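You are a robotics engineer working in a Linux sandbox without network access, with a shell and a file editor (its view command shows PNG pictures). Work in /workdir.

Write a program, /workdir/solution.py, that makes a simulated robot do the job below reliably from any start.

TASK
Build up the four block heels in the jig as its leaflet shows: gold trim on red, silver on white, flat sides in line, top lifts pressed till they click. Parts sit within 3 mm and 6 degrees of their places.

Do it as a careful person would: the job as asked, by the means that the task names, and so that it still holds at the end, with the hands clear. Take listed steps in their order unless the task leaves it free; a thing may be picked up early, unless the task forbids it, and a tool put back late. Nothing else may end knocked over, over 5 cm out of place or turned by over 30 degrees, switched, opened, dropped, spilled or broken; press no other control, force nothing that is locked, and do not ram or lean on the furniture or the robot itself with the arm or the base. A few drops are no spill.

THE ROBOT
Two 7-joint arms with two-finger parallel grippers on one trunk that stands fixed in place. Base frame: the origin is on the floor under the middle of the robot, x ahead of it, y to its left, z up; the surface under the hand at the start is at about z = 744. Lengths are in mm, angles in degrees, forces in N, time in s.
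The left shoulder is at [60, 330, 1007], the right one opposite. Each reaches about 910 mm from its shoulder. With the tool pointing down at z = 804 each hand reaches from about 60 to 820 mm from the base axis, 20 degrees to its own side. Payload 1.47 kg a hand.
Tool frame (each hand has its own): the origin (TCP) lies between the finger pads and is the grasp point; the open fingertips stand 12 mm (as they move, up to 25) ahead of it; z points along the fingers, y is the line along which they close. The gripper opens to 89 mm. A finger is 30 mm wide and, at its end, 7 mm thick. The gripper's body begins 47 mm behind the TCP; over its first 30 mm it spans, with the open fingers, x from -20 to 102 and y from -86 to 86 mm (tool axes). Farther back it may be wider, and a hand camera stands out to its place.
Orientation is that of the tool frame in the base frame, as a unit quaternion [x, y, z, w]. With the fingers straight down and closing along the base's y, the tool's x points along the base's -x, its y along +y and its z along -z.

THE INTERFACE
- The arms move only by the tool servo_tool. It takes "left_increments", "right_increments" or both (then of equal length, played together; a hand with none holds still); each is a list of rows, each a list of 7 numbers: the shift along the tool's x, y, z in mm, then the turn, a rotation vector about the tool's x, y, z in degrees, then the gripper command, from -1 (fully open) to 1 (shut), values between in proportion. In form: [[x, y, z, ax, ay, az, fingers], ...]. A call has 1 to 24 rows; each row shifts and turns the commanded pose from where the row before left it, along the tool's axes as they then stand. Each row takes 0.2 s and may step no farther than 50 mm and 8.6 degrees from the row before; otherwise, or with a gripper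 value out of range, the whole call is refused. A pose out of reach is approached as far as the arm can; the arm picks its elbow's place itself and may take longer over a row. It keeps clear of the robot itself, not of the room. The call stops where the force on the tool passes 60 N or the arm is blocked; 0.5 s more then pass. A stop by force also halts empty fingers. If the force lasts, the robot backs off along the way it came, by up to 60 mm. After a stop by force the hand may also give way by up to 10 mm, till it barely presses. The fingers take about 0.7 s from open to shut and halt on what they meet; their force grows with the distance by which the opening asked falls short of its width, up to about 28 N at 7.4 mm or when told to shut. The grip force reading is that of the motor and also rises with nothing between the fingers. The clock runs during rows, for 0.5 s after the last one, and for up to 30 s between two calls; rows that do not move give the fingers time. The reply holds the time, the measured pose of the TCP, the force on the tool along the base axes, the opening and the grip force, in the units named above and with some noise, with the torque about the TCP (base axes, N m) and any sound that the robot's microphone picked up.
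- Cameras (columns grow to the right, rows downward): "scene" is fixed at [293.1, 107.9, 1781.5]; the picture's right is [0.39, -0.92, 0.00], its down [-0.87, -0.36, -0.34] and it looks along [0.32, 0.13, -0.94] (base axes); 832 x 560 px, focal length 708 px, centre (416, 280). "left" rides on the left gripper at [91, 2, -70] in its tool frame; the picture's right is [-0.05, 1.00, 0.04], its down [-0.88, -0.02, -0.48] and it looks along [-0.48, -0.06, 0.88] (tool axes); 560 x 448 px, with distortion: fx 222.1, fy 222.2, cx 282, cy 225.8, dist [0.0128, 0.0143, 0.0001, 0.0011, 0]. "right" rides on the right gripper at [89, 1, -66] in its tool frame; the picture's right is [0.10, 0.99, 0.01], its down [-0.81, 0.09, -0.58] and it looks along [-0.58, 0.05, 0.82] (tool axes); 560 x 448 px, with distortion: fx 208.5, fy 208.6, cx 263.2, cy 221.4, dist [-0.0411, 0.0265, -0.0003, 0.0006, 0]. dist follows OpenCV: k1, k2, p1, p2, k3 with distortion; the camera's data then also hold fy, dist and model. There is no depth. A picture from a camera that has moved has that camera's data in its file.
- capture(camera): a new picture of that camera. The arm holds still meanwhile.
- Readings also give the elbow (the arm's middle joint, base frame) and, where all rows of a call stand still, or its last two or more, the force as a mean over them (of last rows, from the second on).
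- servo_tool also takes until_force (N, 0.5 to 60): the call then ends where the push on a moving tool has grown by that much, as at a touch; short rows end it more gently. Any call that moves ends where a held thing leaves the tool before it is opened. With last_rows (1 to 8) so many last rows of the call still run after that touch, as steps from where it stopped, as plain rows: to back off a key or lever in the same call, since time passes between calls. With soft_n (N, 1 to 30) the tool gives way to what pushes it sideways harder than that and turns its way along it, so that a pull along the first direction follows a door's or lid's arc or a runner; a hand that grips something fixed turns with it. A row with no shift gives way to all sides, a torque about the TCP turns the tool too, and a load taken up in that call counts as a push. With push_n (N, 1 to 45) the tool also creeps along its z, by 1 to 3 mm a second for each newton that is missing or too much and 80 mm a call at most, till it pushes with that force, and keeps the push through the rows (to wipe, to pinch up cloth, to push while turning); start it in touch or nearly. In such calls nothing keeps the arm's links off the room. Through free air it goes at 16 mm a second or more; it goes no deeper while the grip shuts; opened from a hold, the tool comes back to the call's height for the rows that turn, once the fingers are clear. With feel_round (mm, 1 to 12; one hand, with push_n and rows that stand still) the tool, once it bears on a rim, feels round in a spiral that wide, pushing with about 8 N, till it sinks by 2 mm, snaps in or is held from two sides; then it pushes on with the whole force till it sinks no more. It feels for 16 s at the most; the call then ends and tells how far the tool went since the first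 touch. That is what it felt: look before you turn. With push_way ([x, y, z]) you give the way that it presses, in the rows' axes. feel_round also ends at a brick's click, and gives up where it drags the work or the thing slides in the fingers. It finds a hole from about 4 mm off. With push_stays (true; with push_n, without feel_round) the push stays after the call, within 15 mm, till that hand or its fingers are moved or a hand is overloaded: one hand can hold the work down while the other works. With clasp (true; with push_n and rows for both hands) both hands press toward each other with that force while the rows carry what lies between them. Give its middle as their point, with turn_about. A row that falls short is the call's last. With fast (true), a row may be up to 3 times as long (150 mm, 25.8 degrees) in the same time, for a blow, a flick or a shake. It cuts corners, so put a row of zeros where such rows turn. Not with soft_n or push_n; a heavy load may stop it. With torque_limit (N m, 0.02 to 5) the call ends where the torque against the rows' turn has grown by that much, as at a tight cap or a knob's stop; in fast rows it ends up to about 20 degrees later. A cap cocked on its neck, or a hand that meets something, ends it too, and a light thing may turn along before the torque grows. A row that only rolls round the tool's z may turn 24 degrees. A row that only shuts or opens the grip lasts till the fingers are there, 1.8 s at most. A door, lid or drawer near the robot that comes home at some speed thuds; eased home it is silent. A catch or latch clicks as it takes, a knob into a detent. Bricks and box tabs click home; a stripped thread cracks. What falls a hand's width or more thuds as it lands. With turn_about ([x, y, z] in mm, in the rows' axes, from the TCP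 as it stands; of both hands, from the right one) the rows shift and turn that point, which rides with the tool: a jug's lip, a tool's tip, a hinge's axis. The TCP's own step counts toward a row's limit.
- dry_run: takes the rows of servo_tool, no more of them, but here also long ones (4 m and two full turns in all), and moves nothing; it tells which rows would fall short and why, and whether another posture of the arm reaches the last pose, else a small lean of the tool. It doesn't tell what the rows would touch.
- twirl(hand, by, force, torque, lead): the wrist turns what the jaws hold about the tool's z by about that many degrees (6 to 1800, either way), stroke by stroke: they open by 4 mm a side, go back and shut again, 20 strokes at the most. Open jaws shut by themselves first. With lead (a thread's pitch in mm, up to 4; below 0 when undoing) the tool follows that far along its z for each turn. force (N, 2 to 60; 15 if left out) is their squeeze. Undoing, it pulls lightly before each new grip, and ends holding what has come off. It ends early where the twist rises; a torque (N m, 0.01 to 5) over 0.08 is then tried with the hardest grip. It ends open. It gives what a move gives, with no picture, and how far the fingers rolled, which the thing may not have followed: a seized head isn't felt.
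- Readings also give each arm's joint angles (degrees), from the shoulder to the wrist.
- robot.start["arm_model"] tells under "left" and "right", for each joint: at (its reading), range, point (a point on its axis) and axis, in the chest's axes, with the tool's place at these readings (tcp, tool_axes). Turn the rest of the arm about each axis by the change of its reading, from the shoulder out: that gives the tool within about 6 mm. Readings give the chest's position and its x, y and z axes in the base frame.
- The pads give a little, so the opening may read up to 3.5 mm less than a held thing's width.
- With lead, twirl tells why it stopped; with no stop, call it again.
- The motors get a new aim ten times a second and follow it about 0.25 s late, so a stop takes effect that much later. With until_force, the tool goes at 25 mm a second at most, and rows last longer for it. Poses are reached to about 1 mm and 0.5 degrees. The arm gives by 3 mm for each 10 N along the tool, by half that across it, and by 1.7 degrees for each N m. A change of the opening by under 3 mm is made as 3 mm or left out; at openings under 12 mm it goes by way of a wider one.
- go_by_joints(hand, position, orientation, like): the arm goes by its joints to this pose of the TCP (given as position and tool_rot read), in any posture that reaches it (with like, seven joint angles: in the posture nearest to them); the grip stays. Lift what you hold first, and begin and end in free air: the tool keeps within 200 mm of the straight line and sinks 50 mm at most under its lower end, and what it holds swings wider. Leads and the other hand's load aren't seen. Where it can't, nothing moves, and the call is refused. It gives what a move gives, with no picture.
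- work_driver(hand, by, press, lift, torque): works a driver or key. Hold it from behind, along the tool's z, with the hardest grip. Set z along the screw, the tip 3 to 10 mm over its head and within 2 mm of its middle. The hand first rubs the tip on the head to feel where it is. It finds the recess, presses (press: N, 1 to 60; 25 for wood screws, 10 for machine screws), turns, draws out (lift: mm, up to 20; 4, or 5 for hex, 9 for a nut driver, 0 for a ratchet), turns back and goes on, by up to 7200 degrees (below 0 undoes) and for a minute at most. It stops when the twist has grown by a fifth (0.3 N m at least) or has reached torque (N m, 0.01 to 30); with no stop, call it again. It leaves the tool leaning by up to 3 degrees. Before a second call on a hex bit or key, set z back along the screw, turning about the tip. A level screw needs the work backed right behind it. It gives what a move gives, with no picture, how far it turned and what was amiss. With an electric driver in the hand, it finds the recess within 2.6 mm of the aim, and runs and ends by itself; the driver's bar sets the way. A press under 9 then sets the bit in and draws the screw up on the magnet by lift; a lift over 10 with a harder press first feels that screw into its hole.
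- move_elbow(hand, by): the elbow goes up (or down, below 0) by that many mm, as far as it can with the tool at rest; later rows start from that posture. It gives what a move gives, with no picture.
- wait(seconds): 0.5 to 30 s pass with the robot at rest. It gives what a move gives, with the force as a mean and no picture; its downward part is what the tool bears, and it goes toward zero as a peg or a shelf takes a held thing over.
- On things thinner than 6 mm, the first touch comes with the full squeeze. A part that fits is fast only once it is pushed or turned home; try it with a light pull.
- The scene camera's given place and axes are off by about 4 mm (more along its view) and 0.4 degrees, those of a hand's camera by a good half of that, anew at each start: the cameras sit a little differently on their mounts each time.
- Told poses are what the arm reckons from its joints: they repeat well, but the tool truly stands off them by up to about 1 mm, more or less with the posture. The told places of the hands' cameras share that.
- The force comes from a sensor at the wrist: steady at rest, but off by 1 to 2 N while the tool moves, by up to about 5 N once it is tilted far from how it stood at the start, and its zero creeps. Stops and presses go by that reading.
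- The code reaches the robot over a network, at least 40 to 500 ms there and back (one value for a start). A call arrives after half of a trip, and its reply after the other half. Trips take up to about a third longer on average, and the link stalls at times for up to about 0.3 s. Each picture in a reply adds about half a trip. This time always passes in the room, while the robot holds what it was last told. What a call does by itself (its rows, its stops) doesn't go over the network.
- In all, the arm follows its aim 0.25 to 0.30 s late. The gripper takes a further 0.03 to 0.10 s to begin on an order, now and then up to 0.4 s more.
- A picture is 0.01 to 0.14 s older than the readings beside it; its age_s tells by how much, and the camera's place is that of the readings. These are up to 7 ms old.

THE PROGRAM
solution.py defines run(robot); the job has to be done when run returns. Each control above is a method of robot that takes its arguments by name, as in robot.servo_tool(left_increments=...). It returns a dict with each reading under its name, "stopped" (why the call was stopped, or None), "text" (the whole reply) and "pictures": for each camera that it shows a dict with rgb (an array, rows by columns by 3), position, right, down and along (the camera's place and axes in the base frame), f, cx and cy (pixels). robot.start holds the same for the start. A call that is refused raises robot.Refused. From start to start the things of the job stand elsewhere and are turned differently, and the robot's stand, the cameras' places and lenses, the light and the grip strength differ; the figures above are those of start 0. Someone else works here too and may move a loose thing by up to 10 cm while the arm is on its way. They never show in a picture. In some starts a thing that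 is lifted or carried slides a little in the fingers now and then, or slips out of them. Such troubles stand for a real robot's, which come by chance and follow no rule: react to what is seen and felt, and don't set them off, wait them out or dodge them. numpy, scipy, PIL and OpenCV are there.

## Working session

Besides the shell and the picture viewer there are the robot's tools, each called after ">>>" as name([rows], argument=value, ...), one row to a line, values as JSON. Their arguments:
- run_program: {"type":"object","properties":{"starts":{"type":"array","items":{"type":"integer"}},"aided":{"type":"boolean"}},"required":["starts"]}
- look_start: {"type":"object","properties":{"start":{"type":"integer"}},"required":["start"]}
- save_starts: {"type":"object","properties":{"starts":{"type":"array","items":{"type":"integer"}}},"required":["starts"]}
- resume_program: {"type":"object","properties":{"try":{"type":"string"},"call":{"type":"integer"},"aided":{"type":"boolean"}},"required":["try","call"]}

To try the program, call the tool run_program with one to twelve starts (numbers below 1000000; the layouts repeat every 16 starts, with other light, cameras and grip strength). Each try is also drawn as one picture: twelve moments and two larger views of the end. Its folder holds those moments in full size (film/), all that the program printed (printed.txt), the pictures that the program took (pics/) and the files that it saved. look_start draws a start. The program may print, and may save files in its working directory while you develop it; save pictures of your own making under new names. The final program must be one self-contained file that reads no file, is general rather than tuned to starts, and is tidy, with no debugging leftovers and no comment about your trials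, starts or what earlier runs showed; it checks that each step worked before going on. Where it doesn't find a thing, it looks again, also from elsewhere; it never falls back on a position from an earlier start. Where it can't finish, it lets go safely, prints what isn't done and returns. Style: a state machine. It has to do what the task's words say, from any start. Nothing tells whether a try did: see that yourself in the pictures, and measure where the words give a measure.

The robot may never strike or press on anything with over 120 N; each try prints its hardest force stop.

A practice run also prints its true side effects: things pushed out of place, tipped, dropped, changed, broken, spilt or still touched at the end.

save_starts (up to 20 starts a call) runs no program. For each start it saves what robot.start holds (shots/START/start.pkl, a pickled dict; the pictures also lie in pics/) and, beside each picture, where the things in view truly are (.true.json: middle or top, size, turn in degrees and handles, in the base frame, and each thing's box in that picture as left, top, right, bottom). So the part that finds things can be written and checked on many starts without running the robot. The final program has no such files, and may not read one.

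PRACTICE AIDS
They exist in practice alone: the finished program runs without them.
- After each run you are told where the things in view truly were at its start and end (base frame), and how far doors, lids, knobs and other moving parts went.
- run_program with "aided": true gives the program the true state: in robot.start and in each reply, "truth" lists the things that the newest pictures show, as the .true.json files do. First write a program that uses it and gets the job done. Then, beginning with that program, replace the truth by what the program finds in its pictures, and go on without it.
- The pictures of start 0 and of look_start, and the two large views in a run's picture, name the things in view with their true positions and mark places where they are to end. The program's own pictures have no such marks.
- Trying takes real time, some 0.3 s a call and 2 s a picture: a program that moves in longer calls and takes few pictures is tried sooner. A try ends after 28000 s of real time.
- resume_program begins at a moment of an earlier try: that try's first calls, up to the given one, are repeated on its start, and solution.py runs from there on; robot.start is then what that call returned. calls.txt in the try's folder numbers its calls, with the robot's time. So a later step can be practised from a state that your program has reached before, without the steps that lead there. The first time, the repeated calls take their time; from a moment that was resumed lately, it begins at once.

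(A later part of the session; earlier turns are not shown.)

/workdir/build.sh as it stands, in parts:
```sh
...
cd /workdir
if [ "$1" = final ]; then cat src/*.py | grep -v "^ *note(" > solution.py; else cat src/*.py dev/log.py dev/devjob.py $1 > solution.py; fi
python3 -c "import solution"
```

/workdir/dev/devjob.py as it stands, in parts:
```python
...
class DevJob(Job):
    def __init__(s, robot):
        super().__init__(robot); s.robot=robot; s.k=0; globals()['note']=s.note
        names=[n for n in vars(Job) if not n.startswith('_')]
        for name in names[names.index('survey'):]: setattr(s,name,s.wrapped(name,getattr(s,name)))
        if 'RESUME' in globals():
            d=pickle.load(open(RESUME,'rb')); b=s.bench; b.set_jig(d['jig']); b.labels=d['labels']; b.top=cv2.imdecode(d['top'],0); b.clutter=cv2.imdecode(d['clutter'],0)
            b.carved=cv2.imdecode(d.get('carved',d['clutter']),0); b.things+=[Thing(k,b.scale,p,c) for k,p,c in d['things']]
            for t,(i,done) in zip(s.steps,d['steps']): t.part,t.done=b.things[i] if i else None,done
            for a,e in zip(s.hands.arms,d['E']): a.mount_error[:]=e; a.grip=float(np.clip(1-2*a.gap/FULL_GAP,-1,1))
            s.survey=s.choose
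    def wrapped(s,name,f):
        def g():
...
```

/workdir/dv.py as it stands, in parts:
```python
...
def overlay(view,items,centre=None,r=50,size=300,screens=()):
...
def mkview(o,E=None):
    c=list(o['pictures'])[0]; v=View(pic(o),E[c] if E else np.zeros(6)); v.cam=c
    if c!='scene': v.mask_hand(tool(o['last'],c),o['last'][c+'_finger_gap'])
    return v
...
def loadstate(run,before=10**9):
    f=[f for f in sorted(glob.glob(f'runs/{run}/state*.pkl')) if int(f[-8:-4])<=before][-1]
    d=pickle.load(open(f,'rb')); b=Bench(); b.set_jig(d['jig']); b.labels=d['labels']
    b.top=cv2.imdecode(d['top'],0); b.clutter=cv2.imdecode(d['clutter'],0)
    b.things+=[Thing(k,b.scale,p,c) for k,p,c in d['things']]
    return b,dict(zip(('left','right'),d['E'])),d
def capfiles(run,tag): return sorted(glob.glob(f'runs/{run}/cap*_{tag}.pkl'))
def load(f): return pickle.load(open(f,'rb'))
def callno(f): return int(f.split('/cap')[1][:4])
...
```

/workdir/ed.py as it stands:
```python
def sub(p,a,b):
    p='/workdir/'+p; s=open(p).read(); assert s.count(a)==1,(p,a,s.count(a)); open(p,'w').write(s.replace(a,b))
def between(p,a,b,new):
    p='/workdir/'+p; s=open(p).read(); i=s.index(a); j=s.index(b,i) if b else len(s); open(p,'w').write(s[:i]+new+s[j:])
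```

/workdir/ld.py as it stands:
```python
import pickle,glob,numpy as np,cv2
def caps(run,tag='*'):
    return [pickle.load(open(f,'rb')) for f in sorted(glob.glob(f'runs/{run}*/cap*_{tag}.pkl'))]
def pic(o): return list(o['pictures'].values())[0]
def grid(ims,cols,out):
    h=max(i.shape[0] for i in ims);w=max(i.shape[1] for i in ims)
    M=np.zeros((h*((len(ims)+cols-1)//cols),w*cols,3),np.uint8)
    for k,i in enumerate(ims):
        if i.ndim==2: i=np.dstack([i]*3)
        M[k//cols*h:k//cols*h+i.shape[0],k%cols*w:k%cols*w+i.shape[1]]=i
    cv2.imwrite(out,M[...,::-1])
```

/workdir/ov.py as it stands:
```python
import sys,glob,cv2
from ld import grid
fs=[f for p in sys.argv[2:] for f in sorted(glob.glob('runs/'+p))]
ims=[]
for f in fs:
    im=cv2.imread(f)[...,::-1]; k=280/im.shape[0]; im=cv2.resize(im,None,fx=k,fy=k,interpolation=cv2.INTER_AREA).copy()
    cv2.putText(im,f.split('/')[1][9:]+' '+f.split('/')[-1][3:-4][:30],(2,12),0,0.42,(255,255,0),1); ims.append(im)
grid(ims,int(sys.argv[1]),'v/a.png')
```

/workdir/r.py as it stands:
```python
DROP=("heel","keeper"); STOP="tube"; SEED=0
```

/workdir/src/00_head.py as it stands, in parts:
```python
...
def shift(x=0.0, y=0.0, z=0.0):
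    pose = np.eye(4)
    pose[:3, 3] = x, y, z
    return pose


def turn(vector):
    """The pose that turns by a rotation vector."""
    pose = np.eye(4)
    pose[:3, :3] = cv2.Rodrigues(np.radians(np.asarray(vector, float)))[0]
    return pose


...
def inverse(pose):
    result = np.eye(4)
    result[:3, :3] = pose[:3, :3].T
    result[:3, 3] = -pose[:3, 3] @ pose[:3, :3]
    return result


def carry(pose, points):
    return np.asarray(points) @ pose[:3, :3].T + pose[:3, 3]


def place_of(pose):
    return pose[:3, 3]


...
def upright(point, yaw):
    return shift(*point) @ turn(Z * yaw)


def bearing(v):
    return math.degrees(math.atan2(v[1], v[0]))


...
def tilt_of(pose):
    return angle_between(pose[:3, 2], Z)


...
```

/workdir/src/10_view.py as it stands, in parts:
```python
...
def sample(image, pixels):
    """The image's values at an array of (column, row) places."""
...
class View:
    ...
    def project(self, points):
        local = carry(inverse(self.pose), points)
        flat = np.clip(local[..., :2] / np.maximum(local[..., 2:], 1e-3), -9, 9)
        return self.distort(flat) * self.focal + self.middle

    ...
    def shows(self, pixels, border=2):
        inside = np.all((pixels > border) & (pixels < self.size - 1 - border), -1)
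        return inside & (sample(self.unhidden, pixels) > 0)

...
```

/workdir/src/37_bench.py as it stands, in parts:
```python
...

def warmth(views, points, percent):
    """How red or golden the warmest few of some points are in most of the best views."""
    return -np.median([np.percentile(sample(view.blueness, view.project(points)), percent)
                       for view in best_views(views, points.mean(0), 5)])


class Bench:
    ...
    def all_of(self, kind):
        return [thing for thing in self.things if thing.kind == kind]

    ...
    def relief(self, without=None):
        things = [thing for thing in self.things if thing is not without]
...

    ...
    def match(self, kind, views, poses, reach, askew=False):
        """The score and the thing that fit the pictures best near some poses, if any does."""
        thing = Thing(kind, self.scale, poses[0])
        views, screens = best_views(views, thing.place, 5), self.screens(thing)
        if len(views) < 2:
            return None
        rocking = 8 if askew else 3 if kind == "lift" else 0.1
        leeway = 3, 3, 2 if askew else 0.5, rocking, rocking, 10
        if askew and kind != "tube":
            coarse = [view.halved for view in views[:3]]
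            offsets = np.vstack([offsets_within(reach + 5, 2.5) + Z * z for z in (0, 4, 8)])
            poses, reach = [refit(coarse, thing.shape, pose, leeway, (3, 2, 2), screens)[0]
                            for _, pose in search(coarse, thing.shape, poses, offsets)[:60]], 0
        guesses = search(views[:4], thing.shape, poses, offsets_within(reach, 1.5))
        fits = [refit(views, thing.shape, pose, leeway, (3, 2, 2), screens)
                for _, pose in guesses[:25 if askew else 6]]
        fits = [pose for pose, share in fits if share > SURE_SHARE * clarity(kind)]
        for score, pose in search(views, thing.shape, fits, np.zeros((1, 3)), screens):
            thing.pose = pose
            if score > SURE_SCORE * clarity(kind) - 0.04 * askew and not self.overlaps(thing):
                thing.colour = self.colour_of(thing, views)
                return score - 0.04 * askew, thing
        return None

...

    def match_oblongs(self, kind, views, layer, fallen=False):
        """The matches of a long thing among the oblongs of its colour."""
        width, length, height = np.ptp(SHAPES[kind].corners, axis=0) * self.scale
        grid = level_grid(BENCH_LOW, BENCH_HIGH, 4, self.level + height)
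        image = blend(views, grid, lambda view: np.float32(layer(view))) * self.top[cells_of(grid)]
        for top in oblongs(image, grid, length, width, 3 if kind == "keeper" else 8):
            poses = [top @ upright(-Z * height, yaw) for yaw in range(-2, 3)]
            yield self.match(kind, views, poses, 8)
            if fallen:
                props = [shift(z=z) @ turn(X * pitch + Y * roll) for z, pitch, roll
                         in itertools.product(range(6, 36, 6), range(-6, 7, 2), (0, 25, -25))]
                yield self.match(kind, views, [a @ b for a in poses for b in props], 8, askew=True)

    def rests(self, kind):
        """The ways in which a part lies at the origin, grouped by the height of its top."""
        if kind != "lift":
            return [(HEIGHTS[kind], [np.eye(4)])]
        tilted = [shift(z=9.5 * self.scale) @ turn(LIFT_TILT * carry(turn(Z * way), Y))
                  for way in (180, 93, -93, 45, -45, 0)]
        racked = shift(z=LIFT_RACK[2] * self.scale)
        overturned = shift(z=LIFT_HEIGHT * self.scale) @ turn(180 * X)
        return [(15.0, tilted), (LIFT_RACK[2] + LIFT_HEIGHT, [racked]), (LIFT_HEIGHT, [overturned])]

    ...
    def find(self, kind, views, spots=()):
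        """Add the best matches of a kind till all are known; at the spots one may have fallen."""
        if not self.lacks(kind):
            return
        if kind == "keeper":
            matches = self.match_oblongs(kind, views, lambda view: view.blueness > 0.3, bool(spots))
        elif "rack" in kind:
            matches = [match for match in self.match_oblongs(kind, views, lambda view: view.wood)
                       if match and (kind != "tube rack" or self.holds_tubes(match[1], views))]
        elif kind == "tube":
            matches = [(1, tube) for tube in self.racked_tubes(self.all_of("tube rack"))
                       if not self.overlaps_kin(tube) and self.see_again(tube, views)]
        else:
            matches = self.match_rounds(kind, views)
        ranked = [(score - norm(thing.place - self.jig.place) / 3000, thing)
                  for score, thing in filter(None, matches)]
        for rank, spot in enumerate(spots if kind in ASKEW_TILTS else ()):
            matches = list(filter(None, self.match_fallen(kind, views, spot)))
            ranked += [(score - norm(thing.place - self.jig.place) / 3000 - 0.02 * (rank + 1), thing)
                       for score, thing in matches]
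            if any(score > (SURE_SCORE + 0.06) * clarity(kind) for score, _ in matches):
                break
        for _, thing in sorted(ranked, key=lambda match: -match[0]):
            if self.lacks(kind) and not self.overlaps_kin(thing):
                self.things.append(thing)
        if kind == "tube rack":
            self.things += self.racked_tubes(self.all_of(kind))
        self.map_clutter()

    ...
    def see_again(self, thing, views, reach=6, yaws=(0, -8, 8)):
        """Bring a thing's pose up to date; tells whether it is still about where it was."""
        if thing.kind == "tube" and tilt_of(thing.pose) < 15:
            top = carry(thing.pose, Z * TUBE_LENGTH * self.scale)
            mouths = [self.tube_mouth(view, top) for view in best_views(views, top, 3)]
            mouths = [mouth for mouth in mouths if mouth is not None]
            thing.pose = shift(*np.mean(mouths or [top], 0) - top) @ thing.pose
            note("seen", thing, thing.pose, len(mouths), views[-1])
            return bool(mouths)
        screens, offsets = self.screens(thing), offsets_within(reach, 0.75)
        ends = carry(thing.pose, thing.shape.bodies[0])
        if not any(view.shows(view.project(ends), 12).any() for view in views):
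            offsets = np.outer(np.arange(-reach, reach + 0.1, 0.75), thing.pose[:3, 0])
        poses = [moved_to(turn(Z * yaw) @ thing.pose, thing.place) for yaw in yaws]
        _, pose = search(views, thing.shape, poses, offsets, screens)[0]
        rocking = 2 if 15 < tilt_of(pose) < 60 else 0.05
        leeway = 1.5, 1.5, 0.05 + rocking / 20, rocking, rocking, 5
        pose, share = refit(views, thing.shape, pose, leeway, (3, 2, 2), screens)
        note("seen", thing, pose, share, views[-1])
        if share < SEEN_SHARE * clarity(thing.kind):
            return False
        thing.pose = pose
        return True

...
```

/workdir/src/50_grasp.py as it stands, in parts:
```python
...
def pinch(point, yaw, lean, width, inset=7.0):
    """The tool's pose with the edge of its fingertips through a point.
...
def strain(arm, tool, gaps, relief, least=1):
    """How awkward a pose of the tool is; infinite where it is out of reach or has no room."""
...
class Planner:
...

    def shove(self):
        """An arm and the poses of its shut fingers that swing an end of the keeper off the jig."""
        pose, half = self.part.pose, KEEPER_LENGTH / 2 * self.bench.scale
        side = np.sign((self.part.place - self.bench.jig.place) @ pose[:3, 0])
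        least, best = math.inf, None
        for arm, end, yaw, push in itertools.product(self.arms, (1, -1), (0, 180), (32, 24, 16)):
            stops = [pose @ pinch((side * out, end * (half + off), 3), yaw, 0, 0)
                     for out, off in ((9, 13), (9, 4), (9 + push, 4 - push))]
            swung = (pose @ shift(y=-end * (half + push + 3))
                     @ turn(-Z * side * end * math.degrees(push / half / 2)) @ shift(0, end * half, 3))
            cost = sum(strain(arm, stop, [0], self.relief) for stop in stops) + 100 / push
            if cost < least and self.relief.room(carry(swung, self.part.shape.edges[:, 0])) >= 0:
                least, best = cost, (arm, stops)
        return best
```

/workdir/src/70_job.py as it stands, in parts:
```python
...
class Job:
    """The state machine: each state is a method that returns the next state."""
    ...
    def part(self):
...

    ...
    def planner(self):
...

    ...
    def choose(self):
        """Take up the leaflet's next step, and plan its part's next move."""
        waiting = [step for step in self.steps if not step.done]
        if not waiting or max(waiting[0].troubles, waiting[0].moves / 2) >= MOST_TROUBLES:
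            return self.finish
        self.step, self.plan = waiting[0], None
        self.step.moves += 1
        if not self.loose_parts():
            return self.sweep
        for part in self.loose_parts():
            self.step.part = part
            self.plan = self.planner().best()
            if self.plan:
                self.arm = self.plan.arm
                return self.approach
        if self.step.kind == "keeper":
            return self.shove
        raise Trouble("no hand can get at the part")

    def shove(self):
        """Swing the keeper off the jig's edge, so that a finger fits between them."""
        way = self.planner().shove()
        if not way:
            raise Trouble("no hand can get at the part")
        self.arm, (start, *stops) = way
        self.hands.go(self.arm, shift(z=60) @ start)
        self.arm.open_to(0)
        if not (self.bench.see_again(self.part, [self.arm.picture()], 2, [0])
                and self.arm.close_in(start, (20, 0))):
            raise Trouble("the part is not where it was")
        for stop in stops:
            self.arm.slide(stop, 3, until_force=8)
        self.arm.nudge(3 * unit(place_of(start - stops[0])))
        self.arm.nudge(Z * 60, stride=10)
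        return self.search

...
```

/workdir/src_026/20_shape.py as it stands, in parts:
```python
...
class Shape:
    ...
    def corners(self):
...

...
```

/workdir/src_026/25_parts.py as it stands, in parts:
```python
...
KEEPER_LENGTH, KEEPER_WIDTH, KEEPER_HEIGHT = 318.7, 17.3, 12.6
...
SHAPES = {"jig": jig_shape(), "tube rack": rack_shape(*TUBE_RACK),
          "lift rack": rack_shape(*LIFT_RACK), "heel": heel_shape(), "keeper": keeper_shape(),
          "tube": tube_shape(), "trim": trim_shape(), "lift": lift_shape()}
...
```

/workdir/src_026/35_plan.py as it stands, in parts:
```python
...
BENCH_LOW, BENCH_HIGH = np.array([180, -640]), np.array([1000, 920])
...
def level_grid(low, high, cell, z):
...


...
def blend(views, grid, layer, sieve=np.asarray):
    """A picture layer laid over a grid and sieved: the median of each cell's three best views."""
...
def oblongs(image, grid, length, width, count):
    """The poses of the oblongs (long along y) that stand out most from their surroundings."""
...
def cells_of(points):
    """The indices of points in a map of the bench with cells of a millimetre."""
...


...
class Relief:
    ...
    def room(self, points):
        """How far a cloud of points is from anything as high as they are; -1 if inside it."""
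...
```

```bash
cd /workdir && cat src/25_parts.py src/35_plan.py | grep -v '^$'; grep -n "def search" -A16 src/30_fit.py; cat dev/drops.py
```

```text
# ---------------------------------------- the kit's measures, before scaling
JIG_THICKNESS = 11.9
NEST_PITCH = 69.87
PIN_X, PIN_Y, PIN_HEIGHT = -33.13, 147.5, 19.0
LABEL_X = (-58.9, -45.2)
KEEPER_LENGTH, KEEPER_WIDTH, KEEPER_HEIGHT = 318.7, 17.3, 12.6
HEEL_FOOT, HEEL_TOP, HEEL_HEIGHT, HEEL_BORE = 22.6, 16.75, 44.0, 4.45
HEEL_SIDE_TILT = 97.9
TUBE_RADIUS, TUBE_BORE, TUBE_LENGTH = 3.75, 1.8, 34.7
TRIM_RADIUS, TRIM_HEIGHT = 16.55, 7.9
LIFT_HEIGHT, LIFT_PIN, LIFT_TILT = 7.9, 11.4, 36.5
TUBE_RACK, LIFT_RACK = (31.4, 126.7, 19.1), (26.0, 223.5, 17.5)
TUBE_PITCH, TUBE_OVER_BENCH, TUBE_TOP = 31.1, 39.3, 51.0
def jig_shape():
    shape = Shape(spacing=4)
    shape.add_body(rectangle(-59.6, 47.5, -169.2, 169.2, -JIG_THICKNESS),
                   rectangle(-58.9, 46.8, -168.5, 168.5, 0), ["high"])
    for y in np.arange(-1.5, 2) * NEST_PITCH:
        shape.add_mark(rectangle(*LABEL_X, y - 21.35, y + 21.35, 0), closed=False)
        inner, outer = (d_outline(12, r, 0, r, r - 0.3, 7.8, 9) + Y * y for r in (25.2, 30.35))
        shape.add_mark(np.vstack([outer, inner[::-1]]))
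    for y in (-PIN_Y, PIN_Y):
        shape.add_body(circle(3.65, 0, PIN_X, y), circle(3.65, PIN_HEIGHT - 1.5, PIN_X, y),
                       ["low", "side"])
        shape.add_mark(circle(2.3, PIN_HEIGHT, PIN_X, y, 10))
    return shape
def keeper_shape():
    shape = Shape(spacing=3)
    x, end, foot = KEEPER_WIDTH / 2, KEEPER_LENGTH / 2, 135.9
    for y0, y1, z, edges in ((-end, end, 3.4, "high"), (-foot, foot, 3.4, "low"),
                             (-end, -foot, 0, "low"), (foot, end, 0, "low")):
        shape.add_body(rectangle(-x, x, y0, y1, z), rectangle(-x, x, y0, y1, KEEPER_HEIGHT),
                       [edges])
    for y in (-PIN_Y, PIN_Y):
        shape.add_mark(circle(3.9, KEEPER_HEIGHT, 0, y))
    return shape
def heel_shape():
    foot = d_outline(22.75, 21.45, 0, HEEL_FOOT, 22.45, 0)
    top = d_outline(16.6, 15.9, 0, HEEL_TOP, HEEL_TOP, HEEL_HEIGHT)
    return Shape().add_body(foot, top).add_mark(circle(HEEL_BORE, HEEL_HEIGHT))
def tube_shape():
    shape = Shape().add_body(circle(TUBE_RADIUS, 0), circle(TUBE_RADIUS, TUBE_LENGTH))
    return shape.add_mark(circle(TUBE_BORE, TUBE_LENGTH, corners=12))
def trim_shape():
    low, high = (d_outline(TRIM_RADIUS, 15.8, 0, TRIM_RADIUS, TRIM_RADIUS, z)
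                 for z in (0, TRIM_HEIGHT))
    return Shape().add_body(low, high).add_mark(circle(4.95, TRIM_HEIGHT))
def lift_shape():
    low, high = (d_outline(16.5, 15.5, 0, 16.2, 16.2, z) for z in (0, LIFT_HEIGHT))
    pin = (circle(1.5, z, corners=12) for z in (-LIFT_PIN, 0))
    return Shape().add_body(low, high).add_body(*pin, [])
def rack_shape(width, length, height):
    low, high = (rectangle(-width / 2, width / 2, -length / 2, length / 2, z) for z in (0, height))
    return Shape(spacing=4).add_body(low, high, ["high"])
SHAPES = {"jig": jig_shape(), "tube rack": rack_shape(*TUBE_RACK),
          "lift rack": rack_shape(*LIFT_RACK), "heel": heel_shape(), "keeper": keeper_shape(),
          "tube": tube_shape(), "trim": trim_shape(), "lift": lift_shape()}
HEIGHTS = {"heel": HEEL_HEIGHT, "keeper": KEEPER_HEIGHT, "tube": TUBE_LENGTH,
           "trim": TRIM_HEIGHT, "lift": LIFT_HEIGHT}
class Thing:
    """A part or a fixture, where it was last seen."""
    def __init__(self, kind, scale, pose, colour=None):
        self.kind, self.pose, self.colour = kind, pose, colour
        self.shape = SHAPES[kind].scaled(scale)
    @property
    def place(self):
        return place_of(self.pose)
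    @property
    def corners(self):
        return carry(self.pose, self.shape.corners)
    @property
    def body(self):
        return self.shape, self.pose
# ------------------------------------------------- the bench seen from above
BENCH_LOW, BENCH_HIGH = np.array([180, -640]), np.array([1000, 920])
ROUGH_LEVEL, TALLEST, BOTTLE_HEIGHT = 744.0, 250, 190
def level_grid(low, high, cell, z):
    xs, ys = (np.arange(a, b, cell) for a, b in zip(low[:2], high[:2]))
    return np.stack(np.meshgrid(xs, ys, z, indexing="ij"), -1)[:, :, 0]
def offsets_within(reach, step):
    grid = level_grid((-reach, -reach), (reach + step / 2,) * 2, step, 0.0).reshape(-1, 3)
    return grid[np.linalg.norm(grid, axis=1) < reach + step / 2]
def coarseness(view, points):
    """How coarsely a view shows level things at the points; infinite where it does not."""
    sight = view.eye - points
    return np.where(view.shows(view.project(points), 8),
                    (sight * sight).sum(-1) / np.maximum(sight[..., 2], 1), np.inf)
def best_views(views, point, count):
    ranked = sorted(views, key=lambda view: coarseness(view, point))
    return [view for view in ranked[:count] if np.isfinite(coarseness(view, point))]
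def blend(views, grid, layer, sieve=np.asarray):
    """A picture layer laid over a grid and sieved: the median of each cell's three best views."""
    ranks = np.full((3,) + grid.shape[:2], np.inf, np.float32)
    values = np.zeros_like(ranks)
    for view in views:
        rank = coarseness(view, grid)
        value = sieve(sample(np.float32(layer(view)), view.project(grid)))
        for kept_rank, kept_value in zip(ranks, values):
            better = rank < kept_rank
            kept_rank[better], rank[better] = rank[better], kept_rank[better]
            kept_value[better], value[better] = value[better], kept_value[better]
    return np.median(np.where(np.isfinite(ranks), values, values[0]), 0)
def ring(image, radius):
    """Twelve values from a ring round each cell, the lowest first."""
    steps = np.round(circle(radius, 0, corners=12)[:, :2]).astype(int)
    return np.sort([np.roll(image, step, (0, 1)) for step in steps], 0)
def holes(shade):
    """How much each cell of 2 mm looks like the hole in a heel or a trim plate."""
    shade = cv2.blur(shade, (3, 3))
    return ring(shade, 5)[1] - shade
def blots(blackness):
    """How much each cell of 2 mm looks like the middle of a top lift."""
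    blackness = cv2.blur(blackness, (3, 3))
    return np.minimum(ring(blackness, 4)[1], blackness) - ring(blackness, 14)[7]
def peaks(score, apart, count, least):
    """The grid indices of the highest peaks that lie some cells apart."""
    score, found = score.copy(), []
    while len(found) < count and score.max() > least:
        row, column = np.unravel_index(score.argmax(), score.shape)
        found.append((row, column))
        cv2.circle(score, (int(column), int(row)), round(apart), least, -1)
    return found
def oblongs(image, grid, length, width, count):
    """The poses of the oblongs (long along y) that stand out most from their surroundings."""
    cell = grid[1, 0, 0] - grid[0, 0, 0]
    span = np.arange(-round(0.62 * length / cell), round(0.62 * length / cell) + 1) * cell
    offsets = np.stack(np.meshgrid(span, span, 0, indexing="ij"), -1)[:, :, 0]
    best, turns = np.zeros((2,) + image.shape, np.float32)
    for yaw in range(-90, 90, 2):
        outside = (np.abs(carry(turn(-Z * yaw), offsets))[..., :2] - (width / 2, length / 2)).max(2)
        inner, rim = np.clip(0.5 - outside / cell, 0, 1), 1.0 * (np.abs(outside - 14) < 10)
        score = cv2.filter2D(image, -1, inner / inner.sum() - rim / rim.sum(),
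                             borderType=cv2.BORDER_REPLICATE)
        turns[score > best], best = yaw, np.maximum(best, score)
    return [upright(grid[at], turns[at]) for at in peaks(best, 0.4 * length / cell, count, 0.2)]
def cells_of(points):
    """The indices of points in a map of the bench with cells of a millimetre."""
    cells = np.clip(np.round(points[..., :2]), BENCH_LOW, BENCH_HIGH - 1) - BENCH_LOW
    return tuple(np.moveaxis(cells.astype(int), -1, 0))
def heights_of(things, level):
    """A map of how high the things stand above the bench."""
    heights = np.zeros(BENCH_HIGH - BENCH_LOW, np.uint8)
    for thing in things:
        corners = thing.corners
        feet = level_grid(np.floor(corners.min(0)), corners.max(0), 1, level).reshape(-1, 3)
        tops = thing.shape.exits(*(carry(inverse(thing.pose), feet + Z * z) for z in (0, TALLEST)))
        heights[cells_of(feet)] = np.maximum(heights[cells_of(feet)], np.round(tops * TALLEST))
    return heights
class Relief:
    """What stands on the bench, for telling how much room the hand has."""
    MARGINS = np.array([-1, 0, 1, 2, 3, 5, 8, 12, 18, 26, 36])
    def __init__(self, heights, level):
        self.level = level
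        layers = itertools.accumulate(np.diff(self.MARGINS[1:]), grown, initial=heights)
        self.layers = np.stack(list(layers), -1)
    def room(self, points):
        """How far a cloud of points is from anything as high as they are; -1 if inside it."""
        free = self.layers[cells_of(points)] < points[..., 2:] - self.level
        return self.MARGINS[free.all(-2).sum(-1)]
102:def search(views, shape, poses, offsets, screens=()):
103-    """The poses, each at its best offset and with its score, the best first."""
104-    found = []
105-    for pose in poses:
106-        scores = np.mean([edge_scores(view, shape, pose, offsets, screens) for view in views], 0)
107-        found.append((scores.max(), shift(*offsets[scores.argmax()]) @ pose))
108-    return sorted(found, key=lambda item: -item[0])
109-
110-
111-def dark_spot(view, point, radius):
112-    """Where a hole lies near a point and level with it, and how dark it is against its rim."""
113-    spots = point + offsets_within(3.5, 0.15)
114-    inside, rim = (np.log(sample(view.light, view.project(spots[:, None] + pattern)) + 25)
115-                   for pattern in (offsets_within(0.8 * radius, radius / 4), circle(radius + 1.1, 0)))
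116-    best = (rim.mean(1) - inside.mean(1)).argmax()
117-    return spots[best], np.percentile(rim[best], 15) - np.percentile(inside[best], 15)
from dv import *
N={'tube':'tube','trim':'trim','lift':'lift','heel':'block heel','keep':'keeper'}
def cases(pattern):
    for run in sorted(glob.glob(f'runs/{pattern}*')):
        fs=capfiles(run[5:],'*-drop')
        for k in range(0,len(fs),3):
            o=[load(f) for f in fs[k:k+3]]; tag=fs[k].split('_')[-1][:-9]; kind=tag[:4]
            b,E,d=loadstate(run[5:],callno(fs[k])); vs=[mkview(x,E) for x in o]
            b.carved=cv2.imdecode(d.get('carved',d['clutter']),0)
            T={tuple(t['centre']):t for x in o for t in x['truth'] if N[kind] in t['name']}.values()
            known=[t.place for t in b.all_of(kind)]; p=vs[1].tool[:3,3]+vs[1].tool[:3,2]*170
            T=[t for t in T if all(norm((t['centre']-q)[:2])>9 for q in known)]
            T.sort(key=lambda t:norm((t['centre']-p)[:2]))
            yield run[5:],tag,{'keep':'keeper'}.get(kind,kind),b,vs,p,T
def first(run):
    f=sorted(glob.glob(f'runs/{run}/state*.pkl'))[0]; b,E,d=loadstate(run+'/..//'+run,int(f[-8:-4])) if 0 else loadstate(run,int(f[-8:-4]))
    b.carved=cv2.imdecode(d.get('carved',d['clutter']),0)
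    return b,[mkview(load(c),E) for c in sorted(glob.glob(f'runs/{run}/cap*.pkl')) if callno(c)<=int(f[-8:-4])]
```

```bash
cd /workdir && python3 - <<'E'
from ed import *
p='src/37_bench.py'
between(p,'    def match_oblongs(','    def rests(','''    def oblongs_of(self, kind, views, layer, height, count):
        """The poses of a long thing, its top at a height, that fit the oblongs of its colour."""
        size = np.ptp(SHAPES[kind].corners, axis=0) * self.scale
        grid = level_grid(BENCH_LOW, BENCH_HIGH, 4, self.level + height * self.scale)
        image = blend(views, grid, layer) * self.top[cells_of(grid)]
        return [top @ shift(z=-size[2]) for top in oblongs(image, grid, size[1], size[0], count)]

    def match_oblongs(self, kind, views, layer, count):
        """The matches of a long thing that lies flat on the bench."""
        for pose in self.oblongs_of(kind, views, layer, SHAPES[kind].corners[:, 2].max(), count):
            yield self.match(kind, views, [pose @ turn(Z * yaw) for yaw in range(-2, 3)], 8)

    def match_fallen_keeper(self, views):
        """The matches of the keeper on its side, propped up or on top of other things."""
        middle = shift(z=0.6 * KEEPER_HEIGHT * self.scale)
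        for height in range(8, 70, 10):
            for flat in self.oblongs_of("keeper", views, blue, height, 1):
                for rolls in ((0, 25, -25), (90,), (-90,)):
                    turns = itertools.product((-2, 0, 2), range(-10, 11, 2), rolls)
                    match = self.match("keeper", views, [
                        flat @ middle @ turn(Z * yaw) @ turn(X * pitch) @ turn(Y * roll)
                        @ inverse(middle) for yaw, pitch, roll in turns], 3, askew=True)
                    if match:
                        pose = match[1].pose @ shift(y=self.keeper_offset(match[1].pose, views))
                        yield self.match("keeper", views, [pose], 3)

    def keeper_offset(self, pose, views):
        """How far along its length from a pose the keeper's colour is seen."""
        steps, evidence = np.arange(-320, 321), 0
        line = carry(pose, np.outer(steps, Y) + Z * 0.6 * KEEPER_HEIGHT * self.scale)
        for view in views:
            pixels = view.project(line)
            evidence = evidence + view.shows(pixels) * sample(blue(view) - view.mat, pixels)
        covered = np.convolve(evidence, np.ones(round(KEEPER_LENGTH * self.scale)), "same")
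        return steps[np.argmax(covered - 0.2 * np.abs(steps))]

''')
sub(p,'''            matches = self.match_oblongs(kind, views, lambda view: view.blueness > 0.3, bool(spots))
''','''            matches = [*self.match_oblongs(kind, views, blue, 3),
                       *(self.match_fallen_keeper(views) if spots else ())]
''')
sub(p,'self.match_oblongs(kind, views, lambda view: view.wood)','self.match_oblongs(kind, views, lambda view: view.wood, 8)')
sub(p,'''def warmth(views''','''def blue(view):
    return np.float32(view.blueness > 0.3)


def warmth(views''')
sub(p,'''        thing.pose = pose
        return True

    def see_flat''','''        thing.pose = pose
        return thing.kind != "keeper" or abs(self.keeper_offset(pose, views)) < 7

    def see_flat''')
E
grep -n "def rests" -B3 src/37_bench.py | head; cat ed.py
cat > dev/keepfind.py <<'E'
from dv import *
for arg in sys.argv[1:]:
    run,n=arg.split(':'); n=int(n)
    b,E,d=loadstate(run,n); b.carved=cv2.imdecode(d['carved'],0)
    b.things=[t for t in b.things if t.kind!='keeper']
    o=[load(f) for f in capfiles(run,'*') if callno(f)<=n][-3:]; vs=[mkview(x,E) for x in o]
    T=[t for x in o for t in x['truth'] if 'keeper' in t['name']][-1]
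    t=time.time()
    ms=[m for m in [*b.match_oblongs('keeper',vs,blue,3),*b.match_fallen_keeper(vs)] if m]
    print(arg,'true',T['centre'],T['yaw']+90,T['tilt'],round(time.time()-t),'s')
    for sc,th in sorted(ms,key=lambda m:-m[0])[:5]: print('   ',round(sc,3),carry(th.pose,Z*6.3*b.scale),round(bearing(th.pose[:3,1])-90,1),round(tilt_of(th.pose)),th.pose[:3,2])
E
ls runs/027_start5[1-5]/lost* | awk -F/ '{printf "%s/%s ",$2,$3}' | sed 's/027_start//g;s/lost//g;s/.jpg//g'
```

```text
234-        covered = np.convolve(evidence, np.ones(round(KEEPER_LENGTH * self.scale)), "same")
235-        return steps[np.argmax(covered - 0.2 * np.abs(steps))]
236-
237:    def rests(self, kind):
def sub(p,a,b):
    p='/workdir/'+p; s=open(p).read(); assert s.count(a)==1,(p,a,s.count(a)); open(p,'w').write(s.replace(a,b))
def between(p,a,b,new):
    p='/workdir/'+p; s=open(p).read(); i=s.index(a); j=s.index(b,i) if b else len(s); open(p,'w').write(s[:i]+new+s[j:])
51/0070 51/0092 51/0116 51/0153 51/0177 51/0204 51/0255 51/0277 51/0324 51/0355 51/0362 51/0390 51/0446 51/0477 51/0484 51/0491 51/0498 51/0505 51/0535 51/0544 51/0551 51/0558 51/0567 51/0598 51/0605 51/0612 51/0619 51/0628 51/0662 51/0669 51/0676 51/0683 51/0690 51/0722 51/0729 51/0736 51/0743 51/0750 51/0781 51/0790 51/0797 51/0804 51/0813 51/0844 51/0851 51/0858 51/0865 51/0872 51/0904 51/0911 51/0918 51/0925 51/0932 52/0078 52/0091 52/0120 52/0164 52/0190 52/0214 52/0236 52/0286 52/0313 52/0362 52/0383 52/0405 52/0443 52/0458 52/0486 52/0514 53/0071 53/0097 53/0149 53/0173 53/0198 53/0245 53/0301 53/0355 53/0392 53/0429 54/0071 54/0081 54/0137 54/0158 54/0182 54/0229 54/0255 54/0301 54/0330 54/0387 54/0418 54/0427 54/0457 54/0464 54/0471 54/0478 54/0485 54/0516 54/0523 54/0530 54/0537 54/0544 54/0575 54/0582 54/0591 54/0598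 54/0605 54/0633 54/0642 55/0079 55/0127 55/0150 55/0179 55/0232 55/0255 55/0280 55/0314 55/0335 55/0390 55/0424 55/0447 55/0454 
```

```bash
cd /workdir; (python3 -m dev.keepfind 027_start51:446 027_start53:355 027_start53:392 027_start54:387 027_start52:486 > /tmp/a.txt 2>&1 &) ; python3 -m dev.keepfind 027_start55:390 027_start55:424 027_start55:447 026_start41:184 027_start53:429; sleep 20; cat /tmp/a.txt
```

```text
027_start55:390 true [689.0, -26.0, 743.0] 0.0 90 35 s
    0.583 [689.   -25.68 742.7 ] 0.1 91 [-1.   -0.   -0.02]
    0.578 [688.94 -25.74 742.82] 0.1 91 [-1.   -0.   -0.02]
    0.578 [688.93 -25.75 742.84] 0.1 91 [-1.   -0.   -0.02]
    0.533 [685.25 -19.18 742.8 ] 0.1 89 [1.   0.   0.02]
    0.533 [685.21 -19.66 742.77] 0.2 89 [1.   0.   0.02]
027_start55:424 true [689.0, -26.0, 743.0] 0.0 90 27 s
    0.582 [690.52 -27.62 742.57] -0.1 100 [-0.99  0.   -0.17]
    0.578 [690.53 -25.32 742.57] -0.1 100 [-0.99  0.   -0.17]
    0.513 [687.9  -26.84 749.08] 0.0 89 [1.   0.   0.02]
    0.511 [687.95 -26.91 749.01] 0.0 88 [1.   0.   0.03]
    0.496 [684.64 -27.55 742.54] -0.1 95 [ 1.   -0.   -0.09]
027_start55:447 true [691.0, -25.0, 743.0] 0.0 90 29 s
    0.606 [691.52 -25.96 741.64] 0.4 91 [-1.   -0.01 -0.01]
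    0.604 [691.52 -25.9  741.65] 0.4 91 [-1.   -0.01 -0.02]
    0.604 [691.51 -25.88 741.64] 0.4 91 [-1.   -0.01 -0.02]
    0.563 [687.85 -22.29 741.55] 0.4 89 [1.   0.01 0.02]
    0.563 [687.87 -24.53 741.54] 0.4 89 [1.   0.01 0.02]
026_start41:184 true [494.0, -8.0, 763.0] 18.0 4 44 s
    0.608 [494.14  -8.3  762.43] 18.4 3 [-0.06  0.01  1.  ]
    0.608 [494.12  -8.26 762.42] 18.4 3 [-0.06  0.01  1.  ]
    0.608 [494.13  -8.28 762.42] 18.4 3 [-0.06  0.01  1.  ]
    0.464 [496.29  -6.9  767.87] 19.5 6 [-0.09  0.04  1.  ]
    0.435 [488.51  -7.67 751.39] 17.8 0 [0. 0. 1.]
027_start53:429 true [480.0, 79.0, 743.0] 158.0 0 37 s
    0.594 [478.93  79.18 744.34] -22.1 11 [ 0.18 -0.07  0.98]
    0.589 [479.68  78.87 743.13] -22.1 3 [ 0.06 -0.02  1.  ]
    0.574 [479.94  78.75 742.87] -22.1 0 [-0. -0.  1.]
    0.498 [479.86  79.58 747.83] -21.8 9 [ 0.16 -0.03  0.99]
027_start51:446 true [618.0, 50.0, 809.0] 8.0 0 36 s
    0.549 [617.58  50.81 808.69] 7.8 0 [0.01 0.   1.  ]
    0.548 [617.56  50.86 808.71] 7.8 1 [0.01 0.   1.  ]
    0.548 [617.6  50.7 808.7] 7.8 0 [0.01 0.   1.  ]
027_start53:355 true [636.0, -16.0, 798.0] -2.0 0 35 s
    0.541 [636.07 -16.24 798.42] -2.1 1 [-0.02 -0.    1.  ]
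    0.541 [636.07 -16.24 798.42] -2.1 1 [-0.02 -0.    1.  ]
    0.54 [636.07 -16.23 798.42] -2.1 1 [-0.02 -0.    1.  ]
027_start53:392 true [595.0, 66.0, 767.0] -2.0 4 37 s
    0.543 [595.01  65.95 766.99] -2.1 5 [-0.02 -0.08  1.  ]
    0.543 [595.01  65.94 767.  ] -2.1 5 [-0.02 -0.08  1.  ]
    0.531 [595.38  64.87 767.94] -2.4 6 [-0.03 -0.09  1.  ]
    0.487 [593.52  66.21 762.6 ] -1.4 3 [-0.01 -0.04  1.  ]
    0.483 [593.33  66.16 762.1 ] -1.3 2 [ 0.   -0.04  1.  ]
027_start54:387 true [553.0, 33.0, 795.0] 2.0 0 38 s
    0.55 [552.94  33.49 794.69] 2.5 1 [-0.01  0.    1.  ]
    0.55 [552.94  33.51 794.69] 2.5 1 [-0.01  0.    1.  ]
027_start52:486 true [422.0, 21.0, 745.0] -17.0 0 34 s
    0.63 [421.29  20.52 743.46] -17.3 0 [0. 0. 1.]
    0.625 [421.2   20.51 743.38] -17.3 1 [ 0.02 -0.01  1.  ]
    0.625 [421.24  20.64 743.37] -17.3 1 [ 0.02 -0.01  1.  ]
    0.624 [421.21  20.63 743.37] -17.3 2 [ 0.03 -0.01  1.  ]
```

```bash
cd /workdir && python3 - <<'E'
from ed import *
sub('src/37_bench.py','yield self.match("keeper", views, [pose], 3)','yield self.match("keeper", views, [pose], 0, askew=True)')
p='src/50_grasp.py'
between(p,'    def shove(self):',None,'''    def swings(self):
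        """The costs, finger poses and outcomes of swinging an end of the keeper off the jig."""
        pose, half = self.part.pose, KEEPER_LENGTH / 2 * self.bench.scale
        side = np.sign((self.part.place - self.bench.jig.place) @ pose[:3, 0])
        for end, yaw, push in itertools.product((1, -1), (0, 180), (32, 24, 16)):
            stops = [pose @ pinch((side * out, end * (half + off), 3), yaw, 0, 0)
                     for out, off in ((9, 13), (9, 4), (9 + push, 4 - push))]
            swing = turn(-Z * side * end * math.degrees(push / half / 2))
            yield (100 / push, stops,
                   pose @ shift(y=-end * (half + push + 3)) @ swing @ shift(0, end * half, 3))

    def rolls(self):
        """The same for rolling the keeper from its side onto its feet."""
        scale, place = self.bench.scale, self.part.place
        feet = upright(place - Z * KEEPER_WIDTH / 2 * scale, bearing(-self.part.pose[:3, 2]))
        for y, yaw in itertools.product(range(-90, 91, 30), (90, -90)):
            stops = [feet @ pinch((x * scale - 7, y, z * scale), yaw, 0, 0)
                     for x, z in ((-16, 8), (-12.6, 9), (-4, 15), (4, 16))]
            yield abs(y) / 30, stops, feet @ shift(KEEPER_WIDTH / 2 * scale, 0, 14)

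    def shove(self):
        """An arm and the poses of its shut fingers that push the keeper so that it can be taken."""
        least, best = math.inf, None
        ways = self.rolls() if self.toppled else self.swings()
        for arm, (cost, stops, outcome) in itertools.product(self.arms, ways):
            cost += sum(strain(arm, stop, [0], self.relief) for stop in stops)
            if cost < least and self.relief.room(carry(outcome, self.part.shape.edges[:, 0])) >= 0:
                least, best = cost, (arm, stops)
        return best
''')
p='src/70_job.py'
sub(p,'''            self.plan = self.planner().best()
''','''            planner = self.planner()
            if part.kind == "keeper" and planner.toppled and planner.shove():
                break
            self.plan = planner.best()
''')
sub(p,'"""Swing the keeper off the jig\'s edge, so that a finger fits between them."""','"""Push the keeper onto its feet, or off the jig\'s edge so that a finger fits between."""')
E
cat > dev/stop.py <<'E'


class DevJob(DevJob):
    def choose(s):
        if next((t for t in s.steps if not t.done),s.step).kind==STOP or s.step.troubles>=4: return s.finish
        return Job.choose(s)
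E
echo 'RESUME="/workdir/runs/027_start55/state0390.pkl"; STOP="tube"' > r.py
python3 - <<'E'
from ed import *
sub('dev/devjob.py','            s.survey=s.choose\n','            s.survey=s.choose; s.lost_at=np.array(globals().get("LOST",b.jig.place),float)\n')
E
./build.sh "r.py dev/stop.py"
```

```text
(no output)
```

>>> resume_program(try="027_start55", call=390, aided=true)

```text
start 55: the program ran to its end; ended at 1225 s after 79 calls; force stops 0; side effects: none; picture: runs/028_start55/film.png
truly, at the start (base frame, mm): keeper bar middle [694.0, -36.0, 740.0], turned -80.0 degrees; red block heel middle [406.0, -197.0, 757.0], turned 150.0 degrees; steel heel tube middle [782.0, 219.0, 757.0], turned -127.0 degrees; gold trim plate middle [451.0, 95.0, 737.0], turned -153.0 degrees; red block heel middle [746.0, 323.0, 757.0], turned -129.0 degrees; steel heel tube middle [779.0, 186.0, 757.0], turned -25.0 degrees; gold trim plate middle [691.0, -295.0, 737.0], turned 82.0 degrees; white block heel middle [470.0, -59.0, 757.0], turned -72.0 degrees; steel heel tube middle [776.0, 153.0, 757.0], turned 21.0 degrees; silver trim plate middle [480.0, -329.0, 737.0], turned -7.0 degrees; white block heel middle [446.0, 265.0, 757.0], turned 130.0 degrees; steel heel tube middle [773.0, 119.0, 757.0], turned 3.0 degrees; silver trim plate middle [653.0, 277.0, 737.0], turned 68.0 degrees; top lift middle [565.0, -234.0, 742.0], turned -46.0 degrees; top lift middle [459.0, 35.0, 742.0], turned 179.0 degrees; top lift middle [682.0, -243.0, 742.0], turned -83.0 degrees
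truly, at the end (base frame, mm): keeper bar middle [689.0, -26.0, 743.0], turned -90.0 degrees; red block heel middle [600.0, 19.0, 769.0], turned -87.0 degrees; steel heel tube middle [782.0, 219.0, 757.0], turned -127.0 degrees; gold trim plate middle [451.0, 95.0, 737.0], turned -153.0 degrees; red block heel middle [594.0, 94.0, 769.0], turned -87.0 degrees; steel heel tube middle [779.0, 186.0, 757.0], turned -25.0 degrees; gold trim plate middle [691.0, -295.0, 737.0], turned 82.0 degrees; white block heel middle [608.0, -131.0, 769.0], turned -87.0 degrees; steel heel tube middle [776.0, 153.0, 757.0], turned 21.0 degrees; silver trim plate middle [480.0, -329.0, 737.0], turned -7.0 degrees; white block heel middle [604.0, -55.0, 769.0], turned -88.0 degrees; steel heel tube middle [773.0, 119.0, 757.0], turned 3.0 degrees; silver trim plate middle [653.0, 277.0, 737.0], turned 68.0 degrees; top lift middle [565.0, -234.0, 742.0], turned -46.0 degrees; top lift middle [459.0, 35.0, 742.0], turned 179.0 degrees; top lift middle [682.0, -243.0, 742.0], turned -83.0 degrees
keeper: the part is not where it was
keeper: the part is not where it was
keeper: the part is not where it was
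keeper: the part is not where it was
Not done: keeper, tube 1, tube 2, tube 3, tube 4, trim 1, trim 2, trim 3, trim 4, lift 1, lift 2, lift 3, lift 4
```

```bash
cd /workdir && grep -v capture runs/028_start55/log.txt | cut -c1-200 | grep '^#' | head -30;  python3 ov.py 2 '028_start55/ov*'
```

```text
# STATE heel 1 choose call 2
# STATE keeper sweep call 2
# ! lost at [540.  16. 732.] []
# STATE keeper choose call 33
# STATE keeper shove call 33
# seen keeper share 0.49 moved [-0.28  0.01 -2.  ] turned [-0.  -0.  -0.1] true-est [-0.3 -0.8  3.9] yaw 149.6 tilt 90/90.5
# TROUBLE keeper shove the part is not where it was
# STATE keeper recover call 36
# STATE keeper search call 37
# ! lost at [696. -25. 732.] [([689.0, -26.0, 743.0], -90.0, 90)]
# STATE keeper choose call 44
# STATE keeper shove call 44
# seen keeper share 0.49 moved [-0.11 -0.   -1.25] turned [-0. -0.  0.] true-est [-0.   2.6  2.6] yaw 159.4 tilt 90/90.0
# TROUBLE keeper shove the part is not where it was
# STATE keeper recover call 47
# STATE keeper search call 48
# ! lost at [696. -29. 732.] [([689.0, -26.0, 743.0], -90.0, 90)]
# STATE keeper choose call 55
# STATE keeper shove call 55
# seen keeper share 0.49 moved [-0.24  0.   -2.  ] turned [-0. -0.  0.] true-est [-0.   1.1  3.2] yaw 119.7 tilt 90/90.0
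# TROUBLE keeper shove the part is not where it was
# STATE keeper recover call 58
# STATE keeper search call 59
# ! lost at [696. -27. 732.] [([689.0, -26.0, 743.0], -90.0, 90)]
# STATE keeper choose call 66
# STATE keeper shove call 66
# seen keeper share 0.49 moved [-0.27  0.   -2.  ] turned [-0. -0.  0.] true-est [0.1 0.2 2.1] yaw 17.9 tilt 90/89.8
# TROUBLE keeper shove the part is not where it was
# STATE keeper recover call 69
# STATE keeper search call 70
```

View /workdir/v/a.png

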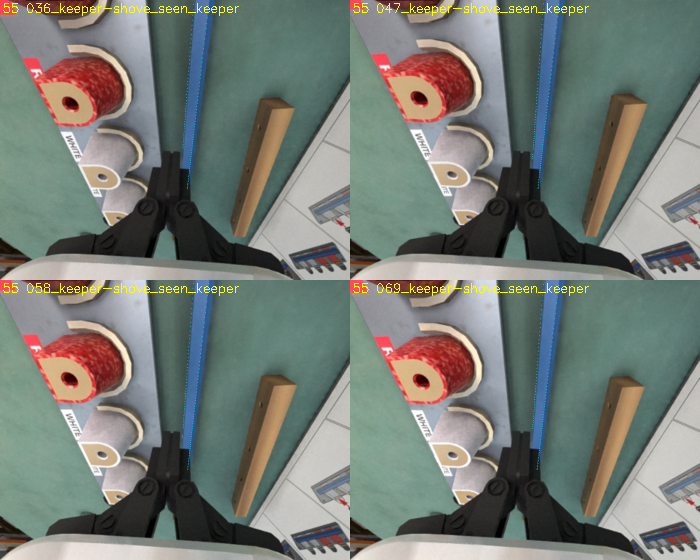

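```bash
cd /workdir && python3 - <<'E'
from ed import *
sub('src/37_bench.py','0.75), thing.pose[:3, 0])','0.75), np.cross(thing.pose[:3, 1], Z))')
E
cat > /tmp/t.py <<'E'
from dv import *
run='028_start55'
b,E,d=loadstate(run,33)
v=mkview(load(capfiles(run,'keeper-shove')[0]),E); k=b.all_of('keeper')[0]
import dv
dv.note=lambda *a: print(a[0],a[3],place_of(a[2]))
print(k.place); ims=[overlay(v,[k.body],carry(k.pose,Y*60),60,480)]
print(b.see_again(k,[v],2,[0]))
ims.append(overlay(v,[k.body],carry(k.pose,Y*60),60,480))
cv2.imwrite('v/a.png',np.hstack(ims)[...,::-1])
E
cp /tmp/t.py dev/t.py; python3 -m dev.t; sed -n 1,100p src/30_fit.py | grep -v '^$'
```

```text
[696.35 -25.19 741.17]
seen 0.49457690119743347 [695.83 -25.19 741.17]
False
# ---------------------------------------------- fitting shapes to pictures
def edge_pixels(view, shape, pose, screens=()):
    """A shape's visible edge points: their indices, pixels and normals in the picture."""
    eye = view.eye
    seen = shape.edges_seen(carry(inverse(pose), eye), view.focal[0])
    points = carry(pose, shape.edges[seen, 0])
    pixels = view.project(points)
    run = view.project(points + shape.edges[seen, 1] @ pose[:3, :3].T) - pixels
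    keep = view.shows(pixels)
    keep &= np.linalg.norm(run, axis=1) > 0.3 * view.focal[0] / norm(place_of(pose) - eye)
    for other, other_pose in screens:
        back = inverse(other_pose)
        keep &= ~other.hides(carry(back, points), carry(back, eye), margin=0.8)
    return seen[keep], pixels[keep], unit(run[keep, ::-1] * [1, -1])
def find_edges(view, pixels, normals, reach):
    """How far along its normal each point's edge lies, and how clear that edge is."""
    offsets = np.arange(-reach - 1.5, reach + 1.6, 0.5)
    line = pixels[:, None] + offsets[:, None] * normals[:, None]
    along = (normals[:, ::-1] * [1, -1])[:, None]
    profile = sum(sample(view.rgb, line + k * along) for k in (-1, 0, 1)) / 3
    slope = np.linalg.norm(profile[:, 2:] - profile[:, :-2], axis=2)
    before, here, after = slope[:, :-2], slope[:, 1:-1], slope[:, 2:]
    offsets = offsets[2:-2]
    merit = np.sqrt(here) * np.exp(-0.5 * (offsets / reach) ** 2)
    merit *= (here >= before) & (here > after)
    rows, best = np.arange(len(pixels)), merit.argmax(1)
    before, here, after = before[rows, best], here[rows, best], after[rows, best]
    fine = 0.25 * (after - before) / np.maximum(2 * here - before - after, 1e-6)
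    clearness = np.clip((here - 3) / 9, 0, 1) * (merit[rows, best] > 0)
    return offsets[best] + np.clip(fine, -0.5, 0.5), clearness
def adjust(sightings, values, leeway, reaches=(5, 3, 2, 2), screens=()):
    """Adjust values till the shapes' edges lie on the pictures' edges.
    sightings(values) lists (view, shape, pose); leeway tells how far each value may be
    off.  Returns the values, and for each sighting the share of its edges that matched.
    """
    first, leeway = np.array(values, float), np.asarray(leeway, float)
    values, shares = first.copy(), []
    for reach in reaches:
        matches = []
        for view, shape, pose in sightings(values):
            seen, pixels, normals = edge_pixels(view, shape, pose, screens)
            matches.append((seen, pixels, normals, *find_edges(view, pixels, normals, reach)))
        def travel(trial):
            return np.concatenate([
                ((view.project(carry(pose, shape.edges[seen, 0])) - pixels) * normals).sum(1)
                for (view, shape, pose), (seen, pixels, normals, _, _)
                in zip(sightings(trial), matches)])
        slopes = np.column_stack([travel(values + step) / 1e-5 for step in np.diag(leeway) * 1e-5])
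        wanted = np.concatenate([match[3] for match in matches])
        clearness = np.concatenate([match[4] for match in matches])
        step = np.zeros(len(values))
        for width in np.geomspace(reach, 0.25 * reach, 5):
            weights = clearness / (1 + ((wanted - slopes @ step) / width) ** 2) ** 2
            step = np.linalg.solve((slopes.T * weights) @ slopes + np.eye(len(values)),
                                   slopes.T @ (weights * wanted) - (values - first) / leeway)
        values += step * leeway
        matched = (np.abs(wanted - slopes @ step) < 1.0) * np.minimum(2 * clearness, 1)
        ends = np.cumsum([len(match[0]) for match in matches])[:-1]
        shares = [part.mean() if len(part) > 7 else np.nan for part in np.split(matched, ends)]
    sightings(values)
    return values, np.array(shares)
def edge_scores(view, shape, pose, offsets, screens=()):
    """How much edge the picture has along a shape's edges, for each offset of the shape."""
    _, pixels, normals = edge_pixels(view, shape, pose, screens)
    moves = view.project(place_of(pose) + offsets) - view.project(place_of(pose))
    places = np.clip(np.float32(pixels) + np.float32(moves[:, None]), 0, np.float32(view.size - 1))
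    angles = np.round(np.arctan2(normals[:, 1], normals[:, 0]) * 2 * DIRECTIONS / math.pi)
    quarters, ways = np.divmod(angles, DIRECTIONS)
    places[..., 1] += ways * view.size[1]
    strengths = np.float32(sample(view.edge_maps.reshape(-1, view.size[0]), places)) - 128
    return strengths @ np.float32(1 - quarters % 2 * 2) / 127 / (len(pixels) + 5)
def refit(views, shape, pose, leeway, reaches=(4, 3, 2, 2), screens=(), axes=np.eye(4)):
    """A shape's pose fitted to pictures, and the share of its edges that matched.
    leeway holds three shifts and three turns, along and about the given axes.
    """
    frame = moved_to(axes, place_of(pose))
    def posed(values):
        return frame @ shift(*values[:3]) @ turn(values[3:]) @ inverse(frame) @ pose
    values, shares = adjust(lambda trial: [(view, shape, posed(trial)) for view in views],
                            np.zeros(6), leeway, reaches, screens)
    shares = shares[np.isfinite(shares)]
    return posed(values), float(shares.mean()) if len(shares) else 0.0
```

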